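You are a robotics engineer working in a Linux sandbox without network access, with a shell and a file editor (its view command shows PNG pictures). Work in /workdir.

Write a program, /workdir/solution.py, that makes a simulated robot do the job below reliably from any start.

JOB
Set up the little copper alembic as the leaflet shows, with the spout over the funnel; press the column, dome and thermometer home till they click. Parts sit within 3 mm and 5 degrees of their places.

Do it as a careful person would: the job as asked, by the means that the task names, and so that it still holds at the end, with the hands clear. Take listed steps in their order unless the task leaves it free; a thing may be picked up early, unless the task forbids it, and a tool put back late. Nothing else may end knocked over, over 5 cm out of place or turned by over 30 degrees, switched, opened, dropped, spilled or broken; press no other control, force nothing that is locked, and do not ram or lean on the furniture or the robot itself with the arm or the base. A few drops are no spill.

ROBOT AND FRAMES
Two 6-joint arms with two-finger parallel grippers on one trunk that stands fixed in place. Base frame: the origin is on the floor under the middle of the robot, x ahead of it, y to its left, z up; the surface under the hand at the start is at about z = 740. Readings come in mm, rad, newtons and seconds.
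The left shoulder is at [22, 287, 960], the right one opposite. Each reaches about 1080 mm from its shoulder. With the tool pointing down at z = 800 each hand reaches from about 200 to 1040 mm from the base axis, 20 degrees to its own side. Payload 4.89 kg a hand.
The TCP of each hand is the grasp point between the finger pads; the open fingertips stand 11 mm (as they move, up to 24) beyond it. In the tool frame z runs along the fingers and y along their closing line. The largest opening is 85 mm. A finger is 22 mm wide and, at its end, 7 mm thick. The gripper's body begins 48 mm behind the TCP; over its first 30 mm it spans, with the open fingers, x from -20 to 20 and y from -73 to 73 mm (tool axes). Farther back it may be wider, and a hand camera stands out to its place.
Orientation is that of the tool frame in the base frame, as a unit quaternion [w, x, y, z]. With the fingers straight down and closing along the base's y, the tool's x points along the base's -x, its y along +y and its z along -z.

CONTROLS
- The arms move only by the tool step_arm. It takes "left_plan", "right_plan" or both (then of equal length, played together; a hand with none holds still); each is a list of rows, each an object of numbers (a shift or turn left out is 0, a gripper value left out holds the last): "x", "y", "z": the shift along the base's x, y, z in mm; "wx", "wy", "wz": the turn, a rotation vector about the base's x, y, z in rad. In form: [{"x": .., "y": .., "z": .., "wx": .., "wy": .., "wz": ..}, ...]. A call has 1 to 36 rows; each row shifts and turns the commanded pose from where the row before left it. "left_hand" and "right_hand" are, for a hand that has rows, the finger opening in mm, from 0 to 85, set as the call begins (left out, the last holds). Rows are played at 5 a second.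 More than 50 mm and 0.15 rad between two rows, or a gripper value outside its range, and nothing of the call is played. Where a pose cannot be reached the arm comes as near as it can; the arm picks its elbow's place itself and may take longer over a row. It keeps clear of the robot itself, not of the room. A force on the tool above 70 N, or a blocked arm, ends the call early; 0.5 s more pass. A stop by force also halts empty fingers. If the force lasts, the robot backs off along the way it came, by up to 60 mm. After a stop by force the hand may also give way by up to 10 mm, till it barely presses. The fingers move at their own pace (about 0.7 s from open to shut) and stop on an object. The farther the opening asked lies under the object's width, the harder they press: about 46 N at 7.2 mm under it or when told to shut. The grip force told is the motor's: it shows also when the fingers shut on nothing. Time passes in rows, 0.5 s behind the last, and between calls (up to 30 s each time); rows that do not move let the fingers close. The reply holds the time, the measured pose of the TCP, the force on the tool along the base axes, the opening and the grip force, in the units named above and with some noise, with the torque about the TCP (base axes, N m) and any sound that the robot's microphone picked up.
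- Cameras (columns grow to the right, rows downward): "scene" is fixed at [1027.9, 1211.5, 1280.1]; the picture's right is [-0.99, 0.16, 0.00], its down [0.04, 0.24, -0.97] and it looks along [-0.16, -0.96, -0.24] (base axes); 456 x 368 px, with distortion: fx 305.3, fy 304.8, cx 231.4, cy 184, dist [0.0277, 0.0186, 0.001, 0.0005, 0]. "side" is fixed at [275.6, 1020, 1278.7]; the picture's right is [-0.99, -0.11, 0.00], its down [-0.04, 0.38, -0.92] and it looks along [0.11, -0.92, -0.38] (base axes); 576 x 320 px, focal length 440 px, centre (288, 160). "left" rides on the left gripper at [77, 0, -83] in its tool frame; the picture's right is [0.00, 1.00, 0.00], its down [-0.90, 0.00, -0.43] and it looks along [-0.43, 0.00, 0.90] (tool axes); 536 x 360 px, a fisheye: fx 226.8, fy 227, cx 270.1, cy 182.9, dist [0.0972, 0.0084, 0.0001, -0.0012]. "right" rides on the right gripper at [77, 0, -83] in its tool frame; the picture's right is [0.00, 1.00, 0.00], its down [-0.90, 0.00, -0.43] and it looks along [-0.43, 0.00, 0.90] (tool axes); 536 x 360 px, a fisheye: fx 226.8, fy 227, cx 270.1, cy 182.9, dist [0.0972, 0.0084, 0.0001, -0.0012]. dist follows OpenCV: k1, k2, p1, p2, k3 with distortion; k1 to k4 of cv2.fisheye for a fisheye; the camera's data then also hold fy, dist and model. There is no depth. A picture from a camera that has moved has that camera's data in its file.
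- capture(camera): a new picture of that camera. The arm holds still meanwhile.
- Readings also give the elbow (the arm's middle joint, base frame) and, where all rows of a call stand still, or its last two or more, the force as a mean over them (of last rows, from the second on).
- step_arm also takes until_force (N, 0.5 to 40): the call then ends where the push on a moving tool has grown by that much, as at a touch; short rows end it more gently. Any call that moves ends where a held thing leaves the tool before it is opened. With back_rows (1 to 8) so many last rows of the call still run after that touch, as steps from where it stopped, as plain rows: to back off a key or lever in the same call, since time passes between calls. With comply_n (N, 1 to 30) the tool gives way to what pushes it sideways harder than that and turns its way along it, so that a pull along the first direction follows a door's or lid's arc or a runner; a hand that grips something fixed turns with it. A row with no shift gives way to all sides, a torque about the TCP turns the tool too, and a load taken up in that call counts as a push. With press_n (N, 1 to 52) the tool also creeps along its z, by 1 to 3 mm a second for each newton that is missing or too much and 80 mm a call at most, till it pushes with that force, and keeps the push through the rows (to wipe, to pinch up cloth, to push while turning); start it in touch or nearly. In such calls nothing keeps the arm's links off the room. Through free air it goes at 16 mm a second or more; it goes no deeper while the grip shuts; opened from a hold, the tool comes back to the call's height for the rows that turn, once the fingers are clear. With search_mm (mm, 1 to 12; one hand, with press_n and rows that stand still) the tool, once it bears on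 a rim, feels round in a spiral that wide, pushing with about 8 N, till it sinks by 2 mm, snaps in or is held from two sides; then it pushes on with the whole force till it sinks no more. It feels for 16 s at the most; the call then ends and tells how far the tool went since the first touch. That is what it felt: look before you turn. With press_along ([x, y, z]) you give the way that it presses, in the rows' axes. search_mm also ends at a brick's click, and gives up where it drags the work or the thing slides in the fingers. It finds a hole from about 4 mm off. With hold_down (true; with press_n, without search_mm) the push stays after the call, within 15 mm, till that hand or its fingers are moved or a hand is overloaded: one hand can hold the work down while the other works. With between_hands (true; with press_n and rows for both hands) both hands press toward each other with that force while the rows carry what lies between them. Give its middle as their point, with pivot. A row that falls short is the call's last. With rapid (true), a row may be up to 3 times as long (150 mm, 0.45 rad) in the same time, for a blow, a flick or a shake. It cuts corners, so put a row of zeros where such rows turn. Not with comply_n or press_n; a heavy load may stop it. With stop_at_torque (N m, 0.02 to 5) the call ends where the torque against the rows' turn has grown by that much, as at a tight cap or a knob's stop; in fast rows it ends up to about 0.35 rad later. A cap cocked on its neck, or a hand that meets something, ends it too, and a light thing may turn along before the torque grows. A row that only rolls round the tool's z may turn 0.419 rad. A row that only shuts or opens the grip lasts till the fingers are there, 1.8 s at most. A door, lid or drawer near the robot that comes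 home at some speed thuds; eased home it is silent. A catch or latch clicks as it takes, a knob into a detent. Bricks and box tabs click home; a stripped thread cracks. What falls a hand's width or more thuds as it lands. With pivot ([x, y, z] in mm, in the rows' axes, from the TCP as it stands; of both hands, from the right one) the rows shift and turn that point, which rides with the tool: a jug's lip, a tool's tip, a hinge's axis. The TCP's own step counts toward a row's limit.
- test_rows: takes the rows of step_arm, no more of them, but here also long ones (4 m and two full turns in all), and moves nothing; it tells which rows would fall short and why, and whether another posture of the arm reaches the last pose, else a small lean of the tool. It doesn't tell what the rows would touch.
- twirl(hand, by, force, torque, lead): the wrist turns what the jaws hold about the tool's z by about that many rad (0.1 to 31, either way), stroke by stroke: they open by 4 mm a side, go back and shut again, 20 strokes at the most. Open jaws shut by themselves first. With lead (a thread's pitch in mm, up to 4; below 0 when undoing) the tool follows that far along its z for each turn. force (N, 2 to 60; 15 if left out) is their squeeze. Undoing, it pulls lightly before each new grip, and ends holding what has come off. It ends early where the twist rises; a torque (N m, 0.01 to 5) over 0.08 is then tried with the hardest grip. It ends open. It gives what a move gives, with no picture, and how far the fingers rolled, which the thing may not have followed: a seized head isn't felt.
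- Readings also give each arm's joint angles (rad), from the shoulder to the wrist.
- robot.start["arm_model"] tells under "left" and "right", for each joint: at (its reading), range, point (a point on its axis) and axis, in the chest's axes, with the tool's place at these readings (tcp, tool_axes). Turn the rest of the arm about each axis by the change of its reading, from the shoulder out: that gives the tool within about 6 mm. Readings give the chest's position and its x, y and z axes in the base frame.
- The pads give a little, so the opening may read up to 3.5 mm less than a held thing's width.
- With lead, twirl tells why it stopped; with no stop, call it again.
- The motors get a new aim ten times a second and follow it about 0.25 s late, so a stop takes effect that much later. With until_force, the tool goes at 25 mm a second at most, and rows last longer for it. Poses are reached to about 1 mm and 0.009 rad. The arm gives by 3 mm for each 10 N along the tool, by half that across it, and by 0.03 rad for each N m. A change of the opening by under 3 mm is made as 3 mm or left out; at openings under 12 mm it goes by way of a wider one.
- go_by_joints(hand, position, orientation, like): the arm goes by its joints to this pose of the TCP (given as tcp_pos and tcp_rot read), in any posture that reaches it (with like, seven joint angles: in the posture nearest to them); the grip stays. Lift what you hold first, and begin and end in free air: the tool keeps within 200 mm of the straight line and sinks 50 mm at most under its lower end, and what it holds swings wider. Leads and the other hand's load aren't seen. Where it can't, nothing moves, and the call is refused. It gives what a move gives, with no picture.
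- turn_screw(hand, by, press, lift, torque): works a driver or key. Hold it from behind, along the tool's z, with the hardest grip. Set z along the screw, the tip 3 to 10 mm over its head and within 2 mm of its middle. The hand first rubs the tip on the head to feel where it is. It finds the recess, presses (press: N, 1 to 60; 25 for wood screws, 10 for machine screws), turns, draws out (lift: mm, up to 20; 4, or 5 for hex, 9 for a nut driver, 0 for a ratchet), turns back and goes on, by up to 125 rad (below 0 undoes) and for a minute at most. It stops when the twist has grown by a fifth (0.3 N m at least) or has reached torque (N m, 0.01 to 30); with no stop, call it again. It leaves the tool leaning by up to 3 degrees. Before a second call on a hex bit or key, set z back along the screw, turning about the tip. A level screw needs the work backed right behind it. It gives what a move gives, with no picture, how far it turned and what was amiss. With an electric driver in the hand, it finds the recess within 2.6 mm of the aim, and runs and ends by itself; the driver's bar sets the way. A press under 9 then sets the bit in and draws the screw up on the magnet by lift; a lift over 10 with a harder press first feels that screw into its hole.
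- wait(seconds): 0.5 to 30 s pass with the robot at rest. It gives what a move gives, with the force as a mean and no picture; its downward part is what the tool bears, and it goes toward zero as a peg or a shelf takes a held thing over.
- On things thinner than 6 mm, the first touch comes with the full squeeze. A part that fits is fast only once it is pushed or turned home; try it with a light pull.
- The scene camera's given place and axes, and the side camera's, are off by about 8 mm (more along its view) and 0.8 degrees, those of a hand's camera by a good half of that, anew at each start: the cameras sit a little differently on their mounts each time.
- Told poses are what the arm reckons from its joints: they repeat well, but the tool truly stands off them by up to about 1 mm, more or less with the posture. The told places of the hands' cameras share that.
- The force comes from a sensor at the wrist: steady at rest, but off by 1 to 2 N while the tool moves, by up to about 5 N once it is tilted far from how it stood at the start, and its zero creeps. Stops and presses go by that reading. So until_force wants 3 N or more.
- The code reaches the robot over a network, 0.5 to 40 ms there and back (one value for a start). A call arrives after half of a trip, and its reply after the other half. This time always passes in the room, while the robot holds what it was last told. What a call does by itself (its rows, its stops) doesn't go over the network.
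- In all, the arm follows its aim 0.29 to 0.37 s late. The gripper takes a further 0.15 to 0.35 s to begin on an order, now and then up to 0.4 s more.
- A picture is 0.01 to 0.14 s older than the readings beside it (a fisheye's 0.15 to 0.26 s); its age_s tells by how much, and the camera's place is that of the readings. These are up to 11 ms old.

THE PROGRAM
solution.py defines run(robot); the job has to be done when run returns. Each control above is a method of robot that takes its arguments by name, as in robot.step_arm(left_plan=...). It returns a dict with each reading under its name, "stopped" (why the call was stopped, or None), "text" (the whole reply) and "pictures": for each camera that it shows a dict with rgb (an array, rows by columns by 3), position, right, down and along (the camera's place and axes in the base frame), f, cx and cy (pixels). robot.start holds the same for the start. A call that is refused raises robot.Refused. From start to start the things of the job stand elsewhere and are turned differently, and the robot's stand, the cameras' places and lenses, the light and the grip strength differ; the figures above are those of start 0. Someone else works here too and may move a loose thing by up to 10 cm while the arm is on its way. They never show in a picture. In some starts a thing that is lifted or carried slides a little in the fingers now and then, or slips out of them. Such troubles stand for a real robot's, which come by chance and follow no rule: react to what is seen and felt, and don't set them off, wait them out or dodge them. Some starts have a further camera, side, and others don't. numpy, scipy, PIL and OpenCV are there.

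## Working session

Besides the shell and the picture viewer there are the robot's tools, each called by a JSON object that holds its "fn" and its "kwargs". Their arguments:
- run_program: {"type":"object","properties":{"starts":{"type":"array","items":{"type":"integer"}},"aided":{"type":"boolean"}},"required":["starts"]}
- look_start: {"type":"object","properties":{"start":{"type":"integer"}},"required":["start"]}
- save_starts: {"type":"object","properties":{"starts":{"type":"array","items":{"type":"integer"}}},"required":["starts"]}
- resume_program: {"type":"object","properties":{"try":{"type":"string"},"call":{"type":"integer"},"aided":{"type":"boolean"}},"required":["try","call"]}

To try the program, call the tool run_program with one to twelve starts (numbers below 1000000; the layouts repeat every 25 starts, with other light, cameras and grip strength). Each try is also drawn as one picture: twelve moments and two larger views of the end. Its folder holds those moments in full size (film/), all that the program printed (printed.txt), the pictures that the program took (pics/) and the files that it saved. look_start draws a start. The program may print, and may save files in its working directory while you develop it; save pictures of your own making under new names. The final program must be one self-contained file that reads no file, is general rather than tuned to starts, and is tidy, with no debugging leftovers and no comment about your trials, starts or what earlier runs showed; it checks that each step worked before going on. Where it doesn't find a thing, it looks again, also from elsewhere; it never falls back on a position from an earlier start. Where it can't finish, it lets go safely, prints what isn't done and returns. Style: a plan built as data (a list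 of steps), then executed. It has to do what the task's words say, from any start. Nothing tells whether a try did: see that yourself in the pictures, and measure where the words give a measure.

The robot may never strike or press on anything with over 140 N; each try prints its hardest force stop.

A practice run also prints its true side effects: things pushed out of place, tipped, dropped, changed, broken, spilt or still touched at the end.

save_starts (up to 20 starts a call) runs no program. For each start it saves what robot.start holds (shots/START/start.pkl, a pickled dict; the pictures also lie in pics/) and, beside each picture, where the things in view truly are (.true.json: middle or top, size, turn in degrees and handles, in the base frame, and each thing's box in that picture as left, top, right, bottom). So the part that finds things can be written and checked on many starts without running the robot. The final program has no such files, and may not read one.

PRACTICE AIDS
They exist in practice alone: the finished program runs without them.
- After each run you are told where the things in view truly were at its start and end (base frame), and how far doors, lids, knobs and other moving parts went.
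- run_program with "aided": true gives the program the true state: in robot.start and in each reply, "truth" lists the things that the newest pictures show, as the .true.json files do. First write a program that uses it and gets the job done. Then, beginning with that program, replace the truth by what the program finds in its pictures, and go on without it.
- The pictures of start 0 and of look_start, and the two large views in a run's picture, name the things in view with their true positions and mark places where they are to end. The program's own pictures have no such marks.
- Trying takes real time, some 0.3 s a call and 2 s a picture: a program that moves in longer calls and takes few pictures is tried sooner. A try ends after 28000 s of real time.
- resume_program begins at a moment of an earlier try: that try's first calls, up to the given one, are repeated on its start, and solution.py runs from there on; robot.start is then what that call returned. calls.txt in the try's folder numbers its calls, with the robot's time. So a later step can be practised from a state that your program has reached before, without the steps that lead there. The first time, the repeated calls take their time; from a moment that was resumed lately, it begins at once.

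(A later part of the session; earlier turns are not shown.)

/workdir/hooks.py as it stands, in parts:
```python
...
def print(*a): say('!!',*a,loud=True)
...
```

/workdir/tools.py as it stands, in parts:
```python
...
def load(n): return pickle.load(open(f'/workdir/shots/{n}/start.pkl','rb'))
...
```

{"fn": "run_program", "kwargs": {"starts": [50,53,57,55], "aided": true}}

```text
start 50: the program ran to its end; ended at 1034 s after 339 calls; force stops 0; side effects: none; picture: runs/011_start50/film.png
truly, at the start (base frame, mm): spirit burner middle [664.0, 76.0, 761.0], turned 149.0 degrees; iron trivet middle [391.0, 320.0, 781.0], turned 126.0 degrees; still pot middle [612.0, 206.0, 795.0], turned -87.0 degrees; herb sieve middle [352.0, 41.0, 769.0], turned 8.0 degrees; cooler stand middle [580.0, -275.0, 803.0], turned -90.0 degrees; coil cooler middle [522.0, -378.0, 792.0], turned -112.0 degrees; little flask middle [411.0, -444.0, 781.0], turned -123.0 degrees; little funnel middle [436.0, -274.0, 768.0], turned 117.0 degrees; swan neck middle [355.0, -128.0, 819.0], turned -90.0 degrees; still column middle [485.0, 165.0, 776.0], turned -90.0 degrees; onion dome middle [365.0, 157.0, 793.0], turned -90.0 degrees; still thermometer middle [334.0, -273.0, 764.0], turned -46.0 degrees; stone slab middle [525.0, -50.0, 764.0], turned -90.0 degrees; little blue t-shirt middle [786.0, 333.0, 775.0], its own corners (two of the hem, then the upper outer ends) [[711.0, 334.0, 742.0], [777.0, 340.0, 741.0], [839.0, 241.0, 741.0], [728.0, 415.0, 741.0]], the middle of its top edge [876.0, 310.0, 742.0], 21% lying open; alembic work board middle [470.0, -50.0, 790.0], turned -90.0 degrees; alembic leaflet middle [819.0, -212.0, 873.0], turned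 -96.0 degrees
truly, at the end (base frame, mm): spirit burner middle [541.0, 19.0, 793.0], turned 145.0 degrees; iron trivet middle [541.0, 20.0, 803.0], turned 126.0 degrees; still pot middle [541.0, 21.0, 872.0], turned -86.0 degrees; herb sieve middle [542.0, 22.0, 914.0], turned -85.0 degrees; cooler stand middle [580.0, -275.0, 803.0], turned -90.0 degrees; coil cooler middle [522.0, -378.0, 792.0], turned -113.0 degrees; little flask middle [411.0, -444.0, 781.0], turned -123.0 degrees; little funnel middle [436.0, -274.0, 768.0], turned 117.0 degrees; swan neck middle [355.0, -128.0, 819.0], turned -90.0 degrees; still column middle [485.0, 165.0, 776.0], turned -90.0 degrees; onion dome middle [365.0, 157.0, 793.0], turned -90.0 degrees; still thermometer middle [334.0, -273.0, 764.0], turned -47.0 degrees
[51 185s cpu60] !! While setting the burner: the burner slipped out of the fingers
[189 561s cpu95] !! While setting the sieve: the sieve is not where it was
[229 698s cpu106] !! While setting the sieve: the fingers missed the sieve
[249 759s cpu115] !! While setting the sieve: the sieve is not where it was
[269 819s cpu124] !! While setting the sieve: the sieve is not where it was
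[289 880s cpu133] !! While setting the sieve: the sieve is not where it was
[309 939s cpu142] !! While setting the sieve: the sieve is not where it was
[336 1023s cpu149] !! While setting the sieve: the sieve is not where it was
[336 1023s cpu149] !! Giving up: the sieve is not where it was
[339 1034s cpu149] !! Not done: sieve, column, dome, flask, stand, funnel, cooler, swan neck, thermometer
[339 1034s cpu149] end

start 53: the program ran to its end; ended at 1105 s after 407 calls; force stops 0; side effects: none; picture: runs/011_start53/film.png
truly, at the start (base frame, mm): spirit burner middle [676.0, 235.0, 761.0], turned -16.0 degrees; iron trivet middle [413.0, 385.0, 781.0], turned -18.0 degrees; still pot middle [552.0, 402.0, 795.0], turned 14.0 degrees; herb sieve middle [355.0, 160.0, 769.0], turned -90.0 degrees; cooler stand middle [538.0, -206.0, 803.0], turned -173.0 degrees; coil cooler middle [588.0, -325.0, 792.0], turned -161.0 degrees; little flask middle [466.0, -337.0, 781.0], turned 132.0 degrees; little funnel middle [304.0, -143.0, 768.0], turned -177.0 degrees; swan neck middle [355.0, -28.0, 819.0], turned -90.0 degrees; still column middle [485.0, 265.0, 776.0], turned -90.0 degrees; onion dome middle [365.0, 257.0, 793.0], turned -90.0 degrees; still thermometer middle [353.0, -312.0, 764.0], turned 122.0 degrees; alembic leaflet middle [788.0, -199.0, 873.0], turned -84.0 degrees; stone slab middle [525.0, 50.0, 764.0], turned -90.0 degrees; alembic work board middle [470.0, 50.0, 790.0], turned -90.0 degrees; little blue t-shirt middle [786.0, 433.0, 775.0], its own corners (two of the hem, then the upper outer ends) [[711.0, 434.0, 742.0], [777.0, 440.0, 741.0], [839.0, 341.0, 741.0], [728.0, 515.0, 741.0]], the middle of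 its top edge [876.0, 410.0, 742.0], 21% lying open
truly, at the end (base frame, mm): spirit burner middle [541.0, 119.0, 793.0], turned -16.0 degrees; iron trivet middle [541.0, 120.0, 803.0], turned -18.0 degrees; still pot middle [542.0, 120.0, 872.0], turned -1.0 degrees; cooler stand middle [538.0, -206.0, 803.0], turned -173.0 degrees; coil cooler middle [589.0, -325.0, 792.0], turned -161.0 degrees; little flask middle [466.0, -337.0, 781.0], turned 132.0 degrees; little funnel middle [304.0, -143.0, 768.0], turned -177.0 degrees; swan neck middle [355.0, -28.0, 819.0], turned -90.0 degrees; still column middle [542.0, 120.0, 931.0], turned -90.0 degrees; onion dome middle [542.0, 120.0, 988.0], turned -107.0 degrees; still thermometer middle [353.0, -312.0, 764.0], turned 122.0 degrees
[220 647s cpu97] !! While setting the dome: the left arm fell short
[245 710s cpu101] !! While setting the dome: the left arm fell short
[270 772s cpu106] !! While setting the dome: the left arm fell short
[295 834s cpu110] !! While setting the dome: the left arm fell short
[328 914s cpu113] !! While setting the dome: the left arm fell short
[366 1005s cpu117] !! While setting the dome: the left arm fell short
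[404 1096s cpu121] !! While setting the dome: the left arm fell short
[404 1096s cpu121] !! Giving up: the left arm fell short
[407 1106s cpu121] !! Not done: dome, flask, stand, funnel, cooler, swan neck, thermometer
[407 1106s cpu121] end

start 57: the program ran to its end; ended at 1289 s after 469 calls; force stops 1, the hardest at 70 N; side effects: none; picture: runs/011_start57/film.png
truly, at the start (base frame, mm): spirit burner middle [622.0, 228.0, 761.0], turned -88.0 degrees; iron trivet middle [282.0, 441.0, 780.0], turned -37.0 degrees; still pot middle [488.0, 479.0, 791.0], turned 47.0 degrees; herb sieve middle [305.0, 160.0, 769.0], turned -90.0 degrees; cooler stand middle [643.0, 71.0, 793.0], turned -87.0 degrees; coil cooler middle [543.0, -368.0, 789.0], turned 79.0 degrees; little flask middle [253.0, -137.0, 781.0], turned 81.0 degrees; little funnel middle [314.0, -309.0, 768.0], turned -117.0 degrees; swan neck middle [305.0, -28.0, 819.0], turned -90.0 degrees; still column middle [529.0, 336.0, 776.0], turned 1.0 degrees; onion dome middle [286.0, 264.0, 793.0], turned -90.0 degrees; still thermometer middle [335.0, -167.0, 764.0], turned 108.0 degrees; stone slab middle [475.0, 50.0, 764.0], turned -90.0 degrees; little blue t-shirt middle [736.0, 433.0, 775.0], its own corners (two of the hem, then the upper outer ends) [[661.0, 434.0, 742.0], [727.0, 440.0, 741.0], [789.0, 341.0, 741.0], [678.0, 515.0, 741.0]], the middle of its top edge [826.0, 410.0, 742.0], 21% lying open; alembic work board middle [420.0, 50.0, 790.0], turned -90.0 degrees; alembic leaflet middle [771.0, -223.0, 873.0], turned -96.0 degrees
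truly, at the end (base frame, mm): spirit burner middle [491.0, 121.0, 793.0], turned -87.0 degrees; iron trivet middle [491.0, 122.0, 803.0], turned 67.0 degrees; still pot middle [491.0, 123.0, 872.0], turned 14.0 degrees; herb sieve middle [490.0, 123.0, 914.0], turned -53.0 degrees; cooler stand middle [643.0, 71.0, 793.0], turned -87.0 degrees; coil cooler middle [544.0, -369.0, 789.0], turned 78.0 degrees; little flask middle [253.0, -136.0, 781.0], turned 81.0 degrees; little funnel middle [314.0, -309.0, 768.0], turned -117.0 degrees; swan neck middle [305.0, -27.0, 819.0], turned -90.0 degrees; still column middle [491.0, 123.0, 931.0], turned 0.0 degrees; onion dome middle [286.0, 264.0, 793.0], turned -90.0 degrees; still thermometer middle [335.0, -167.0, 764.0], turned 108.0 degrees; alembic work board middle [420.0, 50.0, 790.0], turned -90.0 degrees
[140 439s cpu79] !! While setting the sieve: the fingers missed the sieve
[233 701s cpu105] !! While setting the column: the left arm was stopped: stopped in row 6 (left hand): the held thing left the tool; the commanded pose is now the measured one
[280 814s cpu112] !! While setting the column: the right arm fell short
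[305 876s cpu116] !! While setting the column: the right arm fell short
[330 938s cpu120] !! While setting the column: the right arm fell short
[368 1029s cpu125] !! While setting the column: the right arm was stopped: stopped in row 7 (right hand): the held thing left the tool; the commanded pose is now the measured one
[416 1150s cpu132] !! While setting the column: the left arm was stopped: stopped in row 9 (left hand): the held thing left the tool; the commanded pose is now the measured one
[463 1272s cpu139] !! While setting the column: the right arm was stopped: stopped in row 6 (right hand): the held thing left the tool; the commanded pose is now the measured one
[463 1272s cpu139] !! Giving up: the right arm was stopped: stopped in row 6 (right hand): the held thing left the tool; the commanded pose is now the measured one
[469 1289s cpu139] !! Not done: column, dome, flask, stand, funnel, cooler, swan neck, thermometer
[469 1289s cpu139] end

start 55: the program ran to its end; ended at 3983 s after 1069 calls; force stops 0; side effects: none; picture: runs/011_start55/film.png
truly, at the start (base frame, mm): spirit burner middle [531.0, 235.0, 771.0], turned -100.0 degrees; iron trivet middle [274.0, 392.0, 779.0], turned -109.0 degrees; still pot middle [498.0, 428.0, 791.0], turned -179.0 degrees; herb sieve middle [296.0, 73.0, 769.0], turned -120.0 degrees; cooler stand middle [642.0, 42.0, 793.0], turned -137.0 degrees; coil cooler middle [541.0, -328.0, 792.0], turned -63.0 degrees; little flask middle [317.0, -231.0, 781.0], turned -18.0 degrees; little funnel middle [371.0, -416.0, 753.0], turned -16.0 degrees; swan neck middle [305.0, -78.0, 819.0], turned -90.0 degrees; still column middle [435.0, 215.0, 776.0], turned -90.0 degrees; onion dome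 middle [315.0, 207.0, 793.0], turned -90.0 degrees; still thermometer middle [242.0, -323.0, 754.0], turned -81.0 degrees; alembic leaflet middle [731.0, -242.0, 873.0], turned -92.0 degrees; little blue t-shirt middle [736.0, 383.0, 775.0], its own corners (two of the hem, then the upper outer ends) [[661.0, 384.0, 742.0], [727.0, 390.0, 741.0], [789.0, 291.0, 741.0], [678.0, 465.0, 741.0]], the middle of its top edge [826.0, 360.0, 742.0], 21% lying open; stone slab middle [475.0, 0.0, 764.0], turned -90.0 degrees
truly, at the end (base frame, mm): spirit burner middle [490.0, 70.0, 793.0], turned -100.0 degrees; iron trivet middle [491.0, 70.0, 803.0], turned 28.0 degrees; still pot middle [491.0, 70.0, 872.0], turned 153.0 degrees; herb sieve middle [491.0, 71.0, 914.0], turned -150.0 degrees; cooler stand middle [642.0, 42.0, 793.0], turned -137.0 degrees; coil cooler middle [541.0, -328.0, 792.0], turned -63.0 degrees; little flask middle [317.0, -231.0, 781.0], turned -18.0 degrees; little funnel middle [371.0, -416.0, 753.0], turned -16.0 degrees; swan neck middle [305.0, -78.0, 819.0], turned -90.0 degrees; still column middle [435.0, 215.0, 776.0], turned -90.0 degrees; onion dome middle [315.0, 207.0, 793.0], turned -90.0 degrees; still thermometer middle [242.0, -323.0, 754.0], turned -81.0 degrees
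[171 550s cpu85] !! While setting the sieve: the sieve is not where it was
[319 1091s cpu223] !! While setting the sieve: the sieve is not to be seen
[468 1657s cpu372] !! While setting the sieve: the sieve is not to be seen
[617 2226s cpu533] !! While setting the sieve: the sieve is not to be seen
[766 2796s cpu704] !! While setting the sieve: the sieve is not to be seen
[915 3366s cpu868] !! While setting the sieve: the sieve is not to be seen
[1064 3937s cpu1021] !! While setting the sieve: the sieve is not to be seen
[1064 3937s cpu1021] !! Giving up: the sieve is not to be seen
[1069 3983s cpu1021] !! Not done: sieve, column, dome, flask, stand, funnel, cooler, swan neck, thermometer
[1069 3983s cpu1021] end
```

```bash
cd /workdir; cut -c1-220 runs/011_start50/log.txt | head -90
```

```text
[38 121s cpu5] slab [524.8 -51.  771.7] 0.68 [array([-3.3, -2.3,  0.6,  0.1, -0. ,  0. ]), array([ 2.9,  1. ,  3.6, -0.3,  0. ,  0.1])]
[38 121s cpu12]  search pot [ 87.2 256.6 -21.9] tilt 0.2 hd 0.1 [65, 24, 15, 12] ([612.0, 206.0, 795.0], 0)
[38 121s cpu15]  search dome [-160.3  207.5  -22.1] tilt 0.2 hd 0.1 [69, 19, 18, 18] ([365.0, 157.0, 793.0], 0)
[38 121s cpu19]  search column [-40.  215.7 -22.3] tilt 0.3 hd 0.0 [67, 46, 43, 26] ([485.0, 165.0, 776.0], 0)
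[38 121s cpu22]  search cooler [  15.8 -335.5  -21.9] tilt 0.5 hd 0.1 [65, 47, 35, 32] ([522.0, -378.0, 792.0], 0)
[38 121s cpu27]  search trivet [-134.1  370.5  -21.9] tilt 0.1 hd -0.0 [64, 49, 20, 7] ([391.0, 320.0, 781.0], 0)
[38 121s cpu30]  search stand [  55.3 -225.3  -21.7] tilt 0.2 hd 0.2 [63, 34, 28, 19] ([580.0, -275.0, 803.0], 0)
[38 121s cpu33]  search flask [-114.1 -394.   -20.9] tilt 0.5 hd 0.0 [70, 59, 40, 33] ([411.0, -444.0, 781.0], 0)
[38 121s cpu36]  search burner [139.6 126.5 -31.8] tilt 1.3 hd 0.0 [65, 35, 32, 31] ([664.0, 76.0, 761.0], 0)
[38 121s cpu44]  search swan neck [-170.    -0.2   53. ] tilt 1.0 hd -90.3 [57, 52, 31, 18] ([355.0, -128.0, 819.0], 0)
[38 121s cpu48]  search thermometer [-190.1 -223.2  -21.5] tilt 2.0 hd -0.0 [66, 45, 22, 21] ([334.0, -273.0, 764.0], 0)
[38 121s cpu53]  search sieve [-173.    91.   -21.9] tilt 1.4 hd 0.1 [71, 52, 49, 33] ([352.0, 41.0, 769.0], 0)
[38 121s cpu57]  search funnel [ -89.3 -222.3  -23.3] tilt 2.8 hd 0.0 [61, 48, 47, 46] ([436.0, -274.0, 768.0], 0)
[38 121s cpu58]  carry burner left 5.5 lean 1.0 0.0
[44 169s cpu59]  measure burner [139.2 126.  -31.7] tilt 0.2 hd -0.6 [64, 61] like 64 ([664.0, 76.0, 761.0], 0)
[44 169s cpu59]  carry burner left 5.6 lean 0.0 0.0
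[46 174s cpu60]  measure burner [139.1 126.2 -31.6] tilt 0.6 hd -0.7 [63, 59, 67] like 65 ([664.0, 76.0, 761.0], 0)
[49 183s cpu60]   forget burner
[50 183s cpu60]   load [-0.   0.1 -0.1  0.  -0.2  0. ] gap 43.6
[51 185s cpu60]    robot: ['stopped in row 9 (left hand): the held thing left the tool; the commanded pose is now the measured one'] at [663.4, 75.8, 822.1] gap 30.4 of 12 rows /do:burner/fetch:burner
[51 185s cpu60] !! While setting the burner: the burner slipped out of the fingers
[66 225s cpu66]  search burner [139.1 126.4 -31.2] tilt 0.6 hd 0.1 [66, 30, 28, 28] ([664.0, 76.0, 761.0], 0)
[66 225s cpu66]  carry burner left 5.6 lean 1.0 0.0
[70 241s cpu67]  measure burner [138.9 126.9 -31.6] tilt 0.4 hd -0.0 [57, 64] like 62 ([664.0, 76.0, 761.0], 0)
[70 241s cpu68]  carry burner left 5.6 lean 0.0 0.0
[72 246s cpu69]  measure burner [138.9 126.7 -31.7] tilt 0.3 hd -0.1 [57, 62, 67] like 64 ([664.0, 76.0, 761.0], 0)
[75 254s cpu69]   forget burner
[76 254s cpu69]   load [-0.6 -0.   0.4 -0.1  0.1  0. ] gap 43.2
[79 260s cpu69]   load [-0.8  0.   0.6  0.   0.2 -0. ] gap 43.2
[83 271s cpu69]   touch True [15.  70.   0.3] tilt 0.2 hd 0.4 [0.1, 0.2, 0.1]
[84 273s cpu69]   press 7  [15.  70.   0.3] tilt 0.2 hd 0.4 [-1.3, 2.0, 5.9] 43.2
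[85 273s cpu69]   load [-0.   0.  -0.1 -0.   0.3  0. ] gap 43.2
[94 302s cpu70]  measure burner [15.5 70.1  0.5] tilt 0.2 hd 0.9 [62, 66, 46] like 60 ([541.0, 19.0, 793.0], 0)
[94 302s cpu72]  carry trivet left 2.5 lean 0.0 0.0
[99 317s cpu73]  measure trivet [-134.6  370.6  -22.2] tilt 0.0 hd -0.1 [64, 71] like 68 ([391.0, 320.0, 781.0], 0)
[99 317s cpu73]  carry trivet left 2.5 lean 0.0 0.0
[101 322s cpu74]  measure trivet [-134.5  370.5  -22.1] tilt 0.1 hd -0.1 [64, 71, 73] like 69 ([391.0, 320.0, 781.0], 0)
[103 324s cpu74]    TRUTH moved wax frame [555.0, 350.0, 442.0] [555.0, 294.0, 442.0] 0
[104 328s cpu74]    TRUTH moved wax frame [555.0, 294.0, 442.0] [555.0, 350.0, 442.0] 0
[104 328s cpu74]    TRUTH moved wax frame [555.0, 350.0, 442.0] [555.0, 294.0, 442.0] 0
[104 330s cpu74]   forget trivet
[105 330s cpu74]    TRUTH moved wax frame [555.0, 294.0, 442.0] [555.0, 350.0, 442.0] 0
[105 330s cpu74]    TRUTH moved wax frame [555.0, 350.0, 442.0] [555.0, 294.0, 442.0] 0
[105 330s cpu74]   load [-0.7  0.5  0.8 -0.1 -0.5 -0. ] gap 6.8
[108 340s cpu75]   load [-0.9  0.5  1.1 -0.1 -0.6 -0. ] gap 6.8
[112 350s cpu75]   touch True [14.9 70.   1.3] tilt 0.5 hd -0.0 [-0.6, 0.1, -2.0]
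[113 352s cpu75]   press 7  [15.4 69.2 -0. ] tilt 0.2 hd -0.0 [0.4, 0.6, 2.8] 6.8
[114 352s cpu75]   load [-0.6  0.3  0.3  0.2 -0.4  0. ] gap 6.8
[122 373s cpu77]  measure trivet [15.6 70.4  0.1] tilt 0.1 hd 0.7 [66, 62, 55] like 61 ([541.0, 20.0, 803.0], 0)
[122 373s cpu78]  carry pot left 6.1 lean 0.0 0.0
[127 388s cpu80]  measure pot [ 86.4 256.4 -21.8] tilt 0.1 hd 0.0 [60, 69] like 65 ([612.0, 206.0, 795.0], 0)
[127 388s cpu81]  carry pot left 6.1 lean 0.0 0.0
[129 392s cpu82]  measure pot [ 86.7 256.4 -21.6] tilt 0.3 hd -0.1 [60, 69, 63] like 65 ([612.0, 206.0, 795.0], 0)
[132 401s cpu82]   forget pot
[133 401s cpu82]   load [-0.6  0.  -0.  -0.  -0.3 -0. ] gap 71.5
[137 411s cpu84]   load [-0.2  0.1 -0.1 -0.  -0.1 -0. ] gap 71.5
[141 421s cpu84]   touch True [15.6 69.5 55.4] tilt 0.4 hd 0.1 [-0.7, 0.1, -2.8]
[142 424s cpu84]   press 7  [15.6 69.5 55.3] tilt 0.4 hd 0.1 [-1.8, 1.3, 3.6] 71.5
[143 424s cpu84]   load [-0.2  0.1 -0.1 -0.  -0.1 -0. ] gap 71.5
[152 452s cpu86]  measure pot [15.7 69.5 54.8] tilt 0.3 hd -1.6 [69, 66, 65] like 68 ([541.0, 19.0, 872.0], 0)
[152 452s cpu88]  carry sieve right 3.4 lean 1.0 0.0
[160 485s cpu90]  measure pot [15.8 68.7 54.7] tilt 0.1 hd -1.0 [67, 71, 67] like 69 ([541.0, 19.0, 872.0], 0)
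[164 497s cpu91]  measure sieve [-172.2   90.5  -22.1] tilt 0.9 hd -0.1 [68, 74] like 72 ([352.0, 41.0, 769.0], 0)
[164 497s cpu92]  carry sieve right 3.6 lean 1.0 0.0
[166 504s cpu93]  measure sieve [-172.3   90.5  -21.9] tilt 0.7 hd -0.5 [68, 74, 64] like 70 ([352.0, 41.0, 769.0], 0)
[169 512s cpu93]   forget sieve
[170 512s cpu93]   load [ 1.   0.2 -2.2 -0.1 -0.5 -0. ] gap 13.2
[174 524s cpu93]   load [-0.5  0.  -1.3  0.  -2.1  0. ] gap 13.2
[179 537s cpu93]   touch True [ 15.4  69.4 124. ] tilt 0.1 hd -89.9 [-0.2, 1.1, 0.4]
[180 539s cpu93]   press 7  [ 15.3  69.9 123.2] tilt 0.2 hd -89.9 [-1.8, -0.1, 7.9] 13.2
[181 539s cpu94]   load [ 8.1  0.  -5.4  0.   8.8 -0. ] gap 13.2
[189 561s cpu95]   forget sieve
[189 561s cpu95] !! While setting the sieve: the sieve is not where it was
[202 604s cpu96]    TRUTH moved herb sieve [539.0, 21.0, 914.0] [542.0, 22.0, 914.0] 0
[206 623s cpu99]  search sieve [ 29.7 -84.8   0.7] tilt 3.0 hd 0.0 [43, 26, 25, 23] ([542.0, 22.0, 914.0], 0)
[217 655s cpu102]  search sieve [ 29.9 -84.6   1.1] tilt 2.7 hd 0.1 [49, 37, 32, 22] ([542.0, 22.0, 914.0], 0)
[217 655s cpu103]  carry sieve right 3.5 lean 3.0 0.0
[223 682s cpu104]  measure sieve [ 29.5 -85.1   4.3] tilt 3.7 hd -4.1 [47, 41] like 44 ([542.0, 22.0, 914.0], 0)
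[223 682s cpu105]  carry sieve right 3.6 lean 4.0 0.0
[225 687s cpu106]  measure sieve [ 28.4 -85.8   4.9] tilt 3.5 hd -2.7 [49, 43, 39] like 44 ([542.0, 22.0, 914.0], 0)
[228 696s cpu106]   forget sieve
[229 698s cpu106] !! While setting the sieve: the fingers missed the sieve
[242 737s cpu111]  search sieve [ 30.2 -85.1   1.4] tilt 2.9 hd 0.1 [48, 47, 46, 46] ([542.0, 22.0, 914.0], 0)
[242 737s cpu113]  carry sieve right 3.4 lean 3.0 0.0
[247 755s cpu114]  measure sieve [ 29.3 -84.9   4.7] tilt 1.6 hd -2.6 [53, 36] like 42 ([542.0, 22.0, 914.0], 0)
[247 755s cpu115]  carry sieve right 3.5 lean 2.0 0.0
[249 759s cpu115]   forget sieve
[249 759s cpu115] !! While setting the sieve: the sieve is not where it was
[262 797s cpu120]  search sieve [ 29.9 -85.2   2.6] tilt 7.7 hd -65.5 [49, 48, 47, 44] ([542.0, 22.0, 914.0], 0)
[262 797s cpu122]  carry sieve right 3.8 lean 8.0 0.0
```

```bash
cd /workdir; grep -v "wax frame" runs/011_start53/log.txt | cut -c1-230 | sed -n '14,200p' | grep -v "carry\|forget" | awk 'NR>18' | head -64
```

```text
[112 360s cpu73]   load [-0.1  0.3 -0.4 -0.   0.  -0. ] gap 71.6
[115 369s cpu74]   load [ 0.1  0.2 -0.2  0.   0.2 -0. ] gap 71.6
[119 379s cpu74]   touch True [15.  69.9 55.3] tilt 0.3 hd -15.0 [-0.5, 0.5, -2.2]
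[120 381s cpu74]   press 7  [15.1 70.  55. ] tilt 0.1 hd -14.9 [-1.9, 1.3, 4.3] 71.6
[121 381s cpu74]   load [-0.8  0.3 -0.2  0.  -0.3  0. ] gap 71.6
[130 410s cpu76]  measure pot [15.6 70.1 54.8] tilt 0.3 hd -15.0 [66, 63, 61] like 64 ([540.0, 120.0, 872.0], 0)
[136 429s cpu78]  measure sieve [-170.3  110.3  -20.5] tilt 0.9 hd 0.1 [70, 61] like 66 ([355.0, 160.0, 769.0], 0)
[139 439s cpu80]  measure sieve [-170.2  110.3  -19.9] tilt 0.4 hd 0.2 [69, 60, 58] like 63 ([355.0, 160.0, 769.0], 0)
[143 448s cpu80]   load [-1.1  0.  -0.6  0.  -2.7  0. ] gap 13.6
[147 456s cpu80]   load [ 0.5 -0.2 -0.6 -0.  -0.4 -0. ] gap 13.6
[152 469s cpu80]   touch True [ 14.9  69.5 125.3] tilt 0.2 hd 15.1 [0.0, 0.6, 0.5]
[153 472s cpu80]   press 7  [ 15.3  69.4 124.9] tilt 0.2 hd 15.1 [-0.8, 1.1, 6.8] 13.6
[154 472s cpu81]   load [-1.1  0.  -0.6  0.  -1.4  0. ] gap 13.6
[163 501s cpu82]  measure sieve [ 16.8  69.7 123.9] tilt 0.1 hd 16.5 [60, 64, 67] like 65 ([542.0, 120.0, 914.0], 0)
[167 514s cpu85]  measure column [-40.2 215.1 -21.8] tilt 0.2 hd 0.1 [65, 62] like 64 ([485.0, 265.0, 776.0], 0)
[169 517s cpu87]  measure column [-40.1 215.2 -21.9] tilt 0.2 hd 0.1 [63, 62, 68] like 65 ([485.0, 265.0, 776.0], 0)
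[173 526s cpu87]   load [-0.4  0.2 -0.3 -0.1 -0.  -0. ] gap 70.0
[177 535s cpu88]   load [-0.7  0.2 -0.4  0.1 -0.2  0. ] gap 70.0
[181 546s cpu88]   touch True [ 15.4  69.6 134.4] tilt 0.3 hd 0.1 [0.1, 0.5, 1.0]
[182 548s cpu88]   press 7  [ 15.8  69.5 134.2] tilt 0.3 hd 0.1 [-0.1, 0.9, 5.3] 70.0
[183 548s cpu88]   load [-0.4  0.2 -0.3 -0.1 -0.2 -0. ] gap 70.0
[184 550s cpu88]   press 13  [ 15.5  69.4 134. ] tilt 0.3 hd 0.1 [0.4, 1.3, 11.3] 70.0
[185 553s cpu88]    robot: ['heard: snap'] at [540.4, 120.4, 942.9] gap 70.0 of 8 rows /do:column/press
[185 553s cpu88]   press 19  [ 15.6  69.9 132.9] tilt 0.4 hd 0.1 [-3.2, 2.6, 16.9] 70.0
[194 581s cpu91]  measure column [ 15.8  70.1 133. ] tilt 0.1 hd 0.1 [64, 56, 61] like 61 ([541.0, 120.0, 931.0], 0)
[200 598s cpu93]  measure dome [-160.1  206.8  -21.9] tilt 0.2 hd -0.4 [71, 63] like 68 ([365.0, 257.0, 793.0], 0)
[202 603s cpu95]  measure dome [-160.2  206.9  -21.8] tilt 0.3 hd -0.6 [71, 63, 75] like 71 ([365.0, 257.0, 793.0], 0)
[206 612s cpu95]   load [ 0.2  0.3  0.1  0.2  0.  -0. ] gap 20.8
[210 622s cpu97]   load [ 0.1  0.3 -0.1  0.4  0.  -0. ] gap 20.8
[214 633s cpu97]   touch True [ 15.2  69.6 174.3] tilt 0.3 hd -14.9 [0.1, 0.6, 1.2]
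[215 636s cpu97]   press 7  [ 15.3  69.5 174.3] tilt 0.3 hd -14.9 [-0.4, 0.4, 5.1] 20.8
[216 636s cpu97]   load [ 0.4  0.3 -0.1  0.2  0.2 -0. ] gap 20.8
[217 638s cpu97]   press 13  [ 15.8  69.3 174.2] tilt 0.2 hd -14.9 [-0.2, 0.7, 12.0] 20.8
[218 640s cpu97]   press 19  [ 16.1  69.5 174.1] tilt 0.2 hd -14.9 [-0.7, 0.8, 18.3] 20.8
[220 647s cpu97] !! While setting the dome: the left arm fell short
[226 662s cpu99]  measure dome [ 15.6  70.  174.4] tilt 0.3 hd -14.8 [66, 63] like 65 ([541.0, 120.0, 990.0], 0)
[228 671s cpu100]  measure dome [ 15.6  70.  174.4] tilt 0.4 hd -14.9 [65, 62, 67] like 66 ([541.0, 120.0, 990.0], 0)
[232 680s cpu100]   load [-0.2  0.1 -0.   0.2 -0.3  0. ] gap 20.8
[235 685s cpu101]   load [-0.   0.1 -0.1  0.1 -0.3  0. ] gap 20.8
[239 696s cpu101]   touch True [ 15.5  69.6 174.5] tilt 0.1 hd -15.1 [0.5, 0.3, 0.6]
[240 698s cpu101]   press 7  [ 15.7  69.7 174.3] tilt 0.0 hd -15.1 [-0.2, 0.3, 4.6] 20.8
[241 698s cpu101]   load [ 0.5  0.1 -0.1  0.2  0.2 -0. ] gap 20.8
[242 701s cpu101]   press 13  [ 16.2  69.4 174.2] tilt 0.1 hd -15.1 [-0.2, 0.3, 11.3] 20.8
[243 703s cpu101]   press 19  [ 16.1  69.6 174.1] tilt 0.3 hd -15.1 [0.3, -0.3, 17.8] 20.8
[245 710s cpu101] !! While setting the dome: the left arm fell short
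[251 725s cpu103]  measure dome [ 15.3  70.3 174.2] tilt 0.4 hd -15.0 [67, 64] like 66 ([540.0, 120.0, 990.0], 0)
[253 734s cpu105]  measure dome [ 15.3  70.3 174.2] tilt 0.4 hd -15.1 [67, 64, 67] like 67 ([540.0, 120.0, 990.0], 0)
[257 743s cpu105]   load [ 0.2  0.2  0.1  0.2 -0.3  0. ] gap 20.8
[260 748s cpu106]   load [ 0.1  0.2  0.   0.2 -0.2  0. ] gap 20.8
[264 759s cpu106]   touch True [ 16.   69.9 174.7] tilt 0.3 hd -15.0 [-0.1, 0.3, 0.9]
[265 761s cpu106]   press 7  [ 16.2  69.6 174.4] tilt 0.1 hd -15.0 [-0.8, 0.7, 6.8] 20.8
[266 761s cpu106]   load [ 1.   0.2 -0.   0.1  0.2 -0. ] gap 20.8
[267 763s cpu106]   press 13  [ 16.2  69.9 174.3] tilt 0.3 hd -15.0 [0.8, 0.8, 10.9] 20.8
[268 766s cpu106]   press 19  [ 16.9  69.6 174.2] tilt 0.5 hd -15.0 [0.2, -0.2, 17.4] 20.8
[270 772s cpu106] !! While setting the dome: the left arm fell short
[276 787s cpu108]  measure dome [ 15.2  69.9 174.4] tilt 0.4 hd -14.9 [65, 63] like 65 ([540.0, 120.0, 990.0], 0)
[278 796s cpu109]  measure dome [ 15.1  70.  174.4] tilt 0.5 hd -15.0 [65, 62, 66] like 65 ([540.0, 120.0, 990.0], 0)
[282 804s cpu109]   load [-0.3  0.2 -0.2  0.2 -0.2  0. ] gap 20.8
[285 809s cpu110]   load [-0.5  0.1 -0.2  0.2 -0.3  0. ] gap 20.8
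[289 820s cpu110]   touch True [ 15.8  69.6 174.2] tilt 0.3 hd -15.1 [-0.4, -0.2, -1.1]
[290 823s cpu110]   press 7  [ 16.2  69.6 174. ] tilt 0.2 hd -15.1 [-0.4, 0.1, 4.1] 20.8
[291 823s cpu110]   load [ 0.4  0.1 -0.2  0.2  0.4 -0. ] gap 20.8
[292 825s cpu110]   press 13  [ 16.2  69.4 173.9] tilt 0.3 hd -15.1 [0.3, 0.5, 11.3] 20.8
[293 827s cpu110]   press 19  [ 16.5  69.3 173.8] tilt 0.3 hd -15.1 [-1.4, 0.7, 17.3] 20.8
```

```bash
cd /workdir; grep -v "wax frame" runs/011_start57/log.txt | cut -c1-230 | grep -v "forget" | awk '/carry sieve/{f=1} f' | head -70
```

```text
[129 411s cpu77]  carry sieve left 3.9 lean 1.0 0.0
[134 425s cpu78]  measure sieve [-169.8  109.6  -20.6] tilt 1.2 hd -0.2 [68, 71] like 71 ([305.0, 160.0, 769.0], 0)
[134 425s cpu78]  carry sieve left 3.9 lean 1.0 0.0
[136 428s cpu79]  measure sieve [-170.   109.7  -20.5] tilt 1.6 hd -0.6 [67, 72, 71] like 72 ([305.0, 160.0, 769.0], 0)
[140 439s cpu79] !! While setting the sieve: the fingers missed the sieve
[154 478s cpu86]  search sieve [-182.    61.1  -21.1] tilt 1.0 hd -0.1 [74, 41, 32, 29] ([293.0, 111.0, 769.0], 0)
[154 478s cpu87]  carry sieve right 3.8 lean 1.0 0.0
[163 512s cpu89]  measure pot [15.  69.5 55. ] tilt 0.0 hd 30.7 [68, 73, 68] like 71 ([490.0, 119.0, 872.0], 0)
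[167 524s cpu90]  measure sieve [-181.5   60.9  -21.6] tilt 0.9 hd -0.2 [72, 75] like 47 ([293.0, 111.0, 769.0], 0)
[167 524s cpu91]  carry sieve right 3.6 lean 1.0 0.0
[169 529s cpu91]  measure sieve [-181.6   61.1  -21.4] tilt 0.9 hd -0.2 [72, 73, 68] like 72 ([293.0, 111.0, 769.0], 0)
[173 538s cpu92]   load [ 1.   0.2 -2.1 -0.  -0.5 -0. ] gap 13.6
[177 547s cpu92]   load [ 0.3 -0.1 -0.4  0.1 -0.   0. ] gap 13.6
[182 560s cpu92]   touch True [ 15.7  69.8 123.9] tilt 0.2 hd 30.1 [-0.1, 0.6, 0.9]
[183 562s cpu92]   press 7  [ 15.9  69.8 123.7] tilt 0.3 hd 30.1 [-0.5, -0.6, 6.7] 13.6
[184 562s cpu92]   load [-0.4  0.  -1.7 -0.   0.8  0. ] gap 13.6
[193 590s cpu94]  measure sieve [ 15.5  69.9 123.6] tilt 1.1 hd 38.4 [70, 71, 71] like 73 ([490.0, 120.0, 914.0], 0)
[193 590s cpu95]  carry column left 5.4 lean 0.0 0.0
[202 625s cpu99]  measure pot [14.8 69.3 55.1] tilt 0.1 hd 30.8 [71, 73, 70] like 72 ([490.0, 120.0, 872.0], 0)
[206 637s cpu100]  measure column [ 54.5 285.9 -21.2] tilt 0.2 hd -0.1 [67, 66] like 67 ([529.0, 336.0, 776.0], 0)
[206 637s cpu101]  carry column left 5.4 lean 0.0 0.0
[208 642s cpu102]  measure column [ 54.6 285.9 -21.3] tilt 0.3 hd -0.2 [67, 66, 73] like 69 ([529.0, 336.0, 776.0], 0)
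[212 651s cpu102]   load [-0.2  0.2  0.3 -0.1  0.2  0. ] gap 70.0
[216 662s cpu105]   load [-0.2  0.2  0.2 -0.   0.2  0. ] gap 70.0
[220 673s cpu105]   touch True [ 15.3  69.6 134.8] tilt 0.4 hd -0.0 [0.6, 0.5, 0.3]
[221 675s cpu105]   press 7  [ 15.5  69.2 134.6] tilt 0.4 hd -0.0 [-0.6, 1.1, 4.9] 70.0
[222 675s cpu105]   load [-0.3  0.2  0.4 -0.1  0.2  0. ] gap 70.0
[223 677s cpu105]   press 13  [ 15.6  69.1 134.5] tilt 0.4 hd -0.0 [-2.0, 1.9, 11.9] 70.0
[224 680s cpu105]   press 19  [ 15.8  69.1 134.3] tilt 0.5 hd -0.0 [-2.7, 2.1, 19.0] 70.0
[230 695s cpu105]   touch True tool [ 15.6  69.2 204.6] tilt 179.8 hd 180.0 [0.0, 0.6, 0.8]
[231 698s cpu105]   press 15  tool [ 15.8  68.7 204.5] tilt 179.8 hd 180.0 [-2.3, 1.9, 16.3] 59.2
[232 700s cpu105]    robot: ['heard: snap'] at [490.1, 118.7, 975.6] gap 59.6 of 8 rows /do:column/press_home:column/press
[232 700s cpu105]   press 22  tool [ 15.4  68.7 203.6] tilt 179.9 hd 180.0 [-3.5, 2.9, 21.1] 59.6
[233 701s cpu105]    robot: ['stopped in row 6 (left hand): the held thing left the tool; the commanded pose is now the measured one'] at [490.0, 118.9, 989.8] gap 61.2 of 10 rows /do:column/press_home:column
[233 701s cpu105] !! While setting the column: the left arm was stopped: stopped in row 6 (left hand): the held thing left the tool; the commanded pose is now the measured one
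[235 706s cpu106]  carry column right 4.0 lean 0.0 0.0
[243 729s cpu108]  measure pot [15.3 69.7 55.1] tilt 0.3 hd 31.4 [72, 72, 73] like 74 ([490.0, 120.0, 872.0], 0)
[248 742s cpu110]  measure column [ 15.2  69.8 133. ] tilt 0.3 hd 0.3 [63, 64] like 64 ([490.0, 120.0, 931.0], 0)
[248 742s cpu110]  carry column right 4.0 lean 0.0 0.0
[250 747s cpu111]  measure column [ 15.3  69.8 132.9] tilt 0.3 hd 0.4 [63, 65, 70] like 67 ([490.0, 120.0, 931.0], 0)
[254 756s cpu111]   load [-0.1  0.2 -0.4 -0.  -0.2 -0. ] gap 70.0
[255 756s cpu111]    TRUTH moved still pot [490.0, 120.0, 872.0] [490.0, 119.0, 926.0] 0
[255 756s cpu111]    TRUTH moved herb sieve [490.0, 120.0, 914.0] [490.0, 120.0, 968.0] 0
[257 761s cpu112]   load [-0.1  0.2 -0.4  0.  -0.2 -0. ] gap 70.0
[258 761s cpu112]    TRUTH moved still pot [490.0, 120.0, 927.0] [490.0, 119.0, 912.0] 1
[258 761s cpu112]    TRUTH moved herb sieve [490.0, 121.0, 969.0] [490.0, 120.0, 954.0] 1
[259 763s cpu112]    TRUTH moved still pot [490.0, 119.0, 912.0] [490.0, 119.0, 896.0] 1
[259 763s cpu112]    TRUTH moved herb sieve [490.0, 120.0, 954.0] [490.0, 120.0, 938.0] 1
[261 766s cpu112]    TRUTH moved still pot [490.0, 119.0, 896.0] [489.0, 120.0, 872.0] 0
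[261 766s cpu112]    TRUTH moved herb sieve [490.0, 120.0, 938.0] [490.0, 120.0, 914.0] 0
[261 772s cpu112]   touch True [ 14.8  69.9 133. ] tilt 0.2 hd -0.0 [-0.2, 0.8, -1.7]
[262 774s cpu112]   press 7  [ 14.8  69.9 132.8] tilt 0.2 hd -0.0 [0.4, -0.7, 2.9] 70.0
[263 774s cpu112]   load [-0.1  0.2 -0.4  0.1 -0.2  0. ] gap 70.0
[264 777s cpu112]   press 13  [ 14.8  69.6 132.8] tilt 0.2 hd -0.0 [-0.3, -0.6, 7.7] 70.0
[265 779s cpu112]   press 19  [ 14.8  69.7 132.8] tilt 0.2 hd -0.0 [-1.0, -1.8, 13.8] 70.0
[271 794s cpu112]   touch True tool [ 15.   69.4 203.8] tilt 179.8 hd -135.0 [0.2, 0.9, 1.2]
[272 797s cpu112]   press 15  tool [ 14.8  69.6 203.3] tilt 179.7 hd -135.0 [-1.5, -0.8, 14.8] 60.8
[273 799s cpu112]   press 22  tool [ 15.   69.4 203.5] tilt 179.6 hd -135.0 [-2.1, -2.0, 22.1] 60.0
[274 801s cpu112]    robot: ['stopped in row 7 (right hand): the held thing left the tool; the commanded pose is now the measured one'] at [492.3, 118.6, 975.8] gap 60.4 of 8 rows /do:column/press_home:column/press
[274 801s cpu112]   press 29  tool [ 17.6  68.6 203.8] tilt 178.8 hd -135.1 [1.7, 0.6, 0.6] 60.4
[275 801s cpu112]    TRUTH moved still pot [489.0, 121.0, 872.0] [486.0, 125.0, 874.0] 3
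[275 801s cpu112]    TRUTH moved herb sieve [489.0, 121.0, 914.0] [486.0, 126.0, 916.0] 3
[275 803s cpu112]   press 36  tool [ 18.1  68.2 169.1] tilt 179.5 hd -135.0 [0.9, -0.2, 1.3] 60.4
[276 803s cpu112]    TRUTH moved herb sieve [486.0, 126.0, 916.0] [485.0, 129.0, 916.0] 4
[276 805s cpu112]   press 42  tool [ 19.2  69.9 160.7] tilt 177.1 hd -134.9 [-1.8, -1.9, 41.0] 62.4
[277 807s cpu112]   press 47  tool [ 19.2  70.2 160. ] tilt 176.3 hd -134.9 [-2.0, -2.0, 46.1] 62.8
[278 810s cpu112]   press 52  tool [ 19.2  71.  159. ] tilt 175.8 hd -134.9 [-2.3, -1.9, 51.8] 63.2
[279 812s cpu112]   press 52  tool [ 19.3  71.1 158.9] tilt 175.8 hd -134.9 [-2.4, -1.6, 51.7] 63.2
[280 812s cpu112]    TRUTH moved herb sieve [484.0, 130.0, 916.0] [485.0, 127.0, 915.0] 2
[280 814s cpu112] !! While setting the column: the right arm fell short
```

```bash
cd /workdir; cat > tmp/calls.py <<'E'
import sys,pickle,glob,numpy as np
L=pickle.load(open(glob.glob(f'/workdir/runs/{sys.argv[1]}*/log.pkl')[0],'rb'))
for c in L['calls']:
    if int(sys.argv[2])<=c['n']<=int(sys.argv[3]):
        print(c['n'],c['tag'].split('/')[-1],c['rows'],{k:v for k,v in c['ask'].items() if k!='press_along'},c['tcp_pos'],'gap',c['finger_gap'],'F',c['wrist_force'],'M',c['wrist_torque'],(c['stopped'] or '')[:50])
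E
python tmp/calls.py 011_start53 180 187; python tmp/calls.py 011_start53 213 222; echo; python tmp/calls.py 011_start57 220 234;  python tmp/calls.py 011_start57 269 276; sed -n '217,221p' runs/011_start53/calls.txt | cut -c1-400
```

```text
180 seat:column 4 {} [540.2, 120.1, 966.9] gap 70.0 F [0.1, 0.4, -0.3] M [-0.06, 0.0, 0.02] 
181 feel_down 32 {'until_force': 4} [540.4, 119.9, 944.4] gap 70.0 F [0.1, 0.5, 1.0] M [-0.1, 0.02, 0.0] stopped in row 25 (left hand): the force on the to
182 press 8 {'press_n': 7} [540.7, 119.9, 944.2] gap 70.0 F [-0.1, 0.9, 5.3] M [-0.11, 0.04, 0.01] 
184 press 8 {'press_n': 13} [540.4, 119.8, 944.0] gap 70.0 F [0.4, 1.3, 11.3] M [-0.1, 0.06, 0.01] 
185 press 8 {'press_n': 19} [540.4, 120.4, 942.9] gap 70.0 F [-3.2, 2.6, 16.9] M [-0.23, 0.03, -0.02] 
186 do:column 6 {'left_hand': 85.0} [540.4, 120.5, 943.0] gap 85.2 F [0.0, 0.6, 0.2] M [-0.09, -0.01, 0.01] 
187 do:column 13 {} [539.9, 120.3, 1005.3] gap 85.2 F [0.1, 0.2, 0.0] M [-0.05, 0.01, 0.0] 
213 seat:dome 4 {} [540.7, 120.4, 1063.1] gap 20.8 F [-0.2, 0.4, -1.1] M [-0.08, -0.02, 0.02] 
214 feel_down 32 {'until_force': 4} [540.5, 120.3, 1040.6] gap 20.8 F [0.1, 0.6, 1.2] M [-0.16, -0.02, 0.03] stopped in row 26 (left hand): the force on the to
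215 press 8 {'press_n': 7} [540.6, 120.2, 1040.6] gap 20.8 F [-0.4, 0.4, 5.1] M [-0.12, -0.01, 0.02] 
217 press 8 {'press_n': 13} [540.9, 120.0, 1040.5] gap 20.8 F [-0.2, 0.7, 12.0] M [-0.12, 0.09, 0.02] 
218 press 8 {'press_n': 19} [541.0, 120.1, 1040.4] gap 20.8 F [-0.7, 0.8, 18.3] M [-0.06, 0.09, 0.01] 
219 do:dome 6 {'left_hand': 44.5} [540.9, 120.1, 1040.6] gap 44.4 F [-0.1, 0.6, 0.6] M [-0.1, -0.01, 0.02] 
220 do:dome 13 {} [540.2, 120.6, 1102.2] gap 44.4 F [-0.2, 0.7, -0.2] M [-0.13, -0.01, 0.0] 
221 get_clear 13 {} [540.1, 120.4, 1172.6] gap 44.4 F [-0.5, 0.5, 0.3] M [-0.1, -0.09, -0.01] 
222 get_clear 4 {} [540.1, 120.4, 1172.6] gap 44.4 F [-0.6, 0.4, 0.1] M [-0.09, -0.08, -0.01] 

220 feel_down 32 {'until_force': 4} [489.8, 119.8, 945.3] gap 70.0 F [0.6, 0.5, 0.3] M [-0.09, 0.02, 0.03] stopped in row 26 (left hand): the force on the to
221 press 8 {'press_n': 7} [489.9, 119.4, 945.1] gap 70.0 F [-0.6, 1.1, 4.9] M [-0.14, -0.03, 0.03] 
223 press 8 {'press_n': 13} [490.0, 119.3, 945.0] gap 70.0 F [-2.0, 1.9, 11.9] M [-0.1, 0.01, 0.03] 
224 press 8 {'press_n': 19} [490.1, 119.3, 944.8] gap 70.0 F [-2.7, 2.1, 19.0] M [-0.04, 0.11, 0.03] 
225 do:column 6 {'left_hand': 85.0} [489.8, 119.4, 945.2] gap 85.2 F [0.4, 0.5, 0.1] M [-0.07, 0.05, 0.02] 
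226 do:column 13 {} [488.9, 120.5, 1007.0] gap 85.2 F [0.2, 0.5, -0.5] M [-0.08, 0.01, -0.01] 
227 press_home:column 6 {'left_hand': 60.0} [488.9, 120.4, 1007.0] gap 60.0 F [0.2, 0.5, -0.6] M [-0.07, 0.02, 0.0] 
228 press_home:column 4 {} [490.5, 119.4, 1002.3] gap 60.0 F [0.0, 0.6, -0.3] M [-0.1, -0.02, 0.02] 
229 press_home:column 5 {} [490.4, 119.4, 989.1] gap 60.0 F [-0.1, 0.5, 0.0] M [-0.06, -0.02, 0.03] 
230 feel_down 20 {'until_force': 4} [490.3, 119.2, 976.6] gap 60.0 F [0.0, 0.6, 0.8] M [-0.07, 0.03, 0.02] stopped in row 16 (left hand): the force on the to
231 press 8 {'press_n': 15} [490.5, 118.7, 976.5] gap 59.2 F [-2.3, 1.9, 16.3] M [-0.03, 0.19, 0.02] 
232 press 8 {'press_n': 22} [490.1, 118.7, 975.6] gap 59.6 F [-3.5, 2.9, 21.1] M [-0.07, 0.14, 0.02] 
233 press_home:column 10 {} [490.0, 118.9, 989.8] gap 61.2 F [0.1, 0.5, -0.7] M [-0.07, 0.0, 0.01] stopped in row 6 (left hand): the held thing left 
234 get_clear 13 {} [489.7, 119.0, 1059.4] gap 61.2 F [0.6, 0.7, -0.8] M [-0.11, 0.07, 0.0] 
269 press_home:column 4 {} [489.9, 120.5, 1001.3] gap 60.0 F [0.0, 0.5, 0.3] M [-0.06, -0.01, 0.01] 
270 press_home:column 5 {} [489.6, 119.7, 987.7] gap 60.0 F [0.1, 1.1, 0.4] M [-0.13, 0.01, 0.02] 
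271 feel_down 20 {'until_force': 4} [489.7, 119.4, 975.8] gap 60.0 F [0.2, 0.9, 1.2] M [-0.13, 0.06, 0.02] stopped in row 16 (right hand): the force on the t
272 press 8 {'press_n': 15} [489.5, 119.6, 975.3] gap 60.8 F [-1.5, -0.8, 14.8] M [-0.2, 0.12, 0.01] 
273 press 8 {'press_n': 22} [489.7, 119.4, 975.5] gap 60.0 F [-2.1, -2.0, 22.1] M [-0.21, 0.21, 0.0] 
274 press 8 {'press_n': 29} [492.3, 118.6, 975.8] gap 60.4 F [1.7, 0.6, 0.6] M [-0.12, 0.11, -0.02] stopped in row 7 (right hand): the held thing left
275 press 8 {'press_n': 36} [492.8, 118.2, 941.1] gap 60.4 F [0.9, -0.2, 1.3] M [-0.1, 0.04, 0.01] 
276 press 8 {'press_n': 42} [493.9, 119.9, 932.7] gap 62.4 F [-1.8, -1.9, 41.0] M [0.93, 1.49, 0.13] 
217 637.9 s step_arm
218 640.2 s step_arm
219 643.9 s step_arm
220 647.1 s step_arm
221 650.4 s step_arm
```

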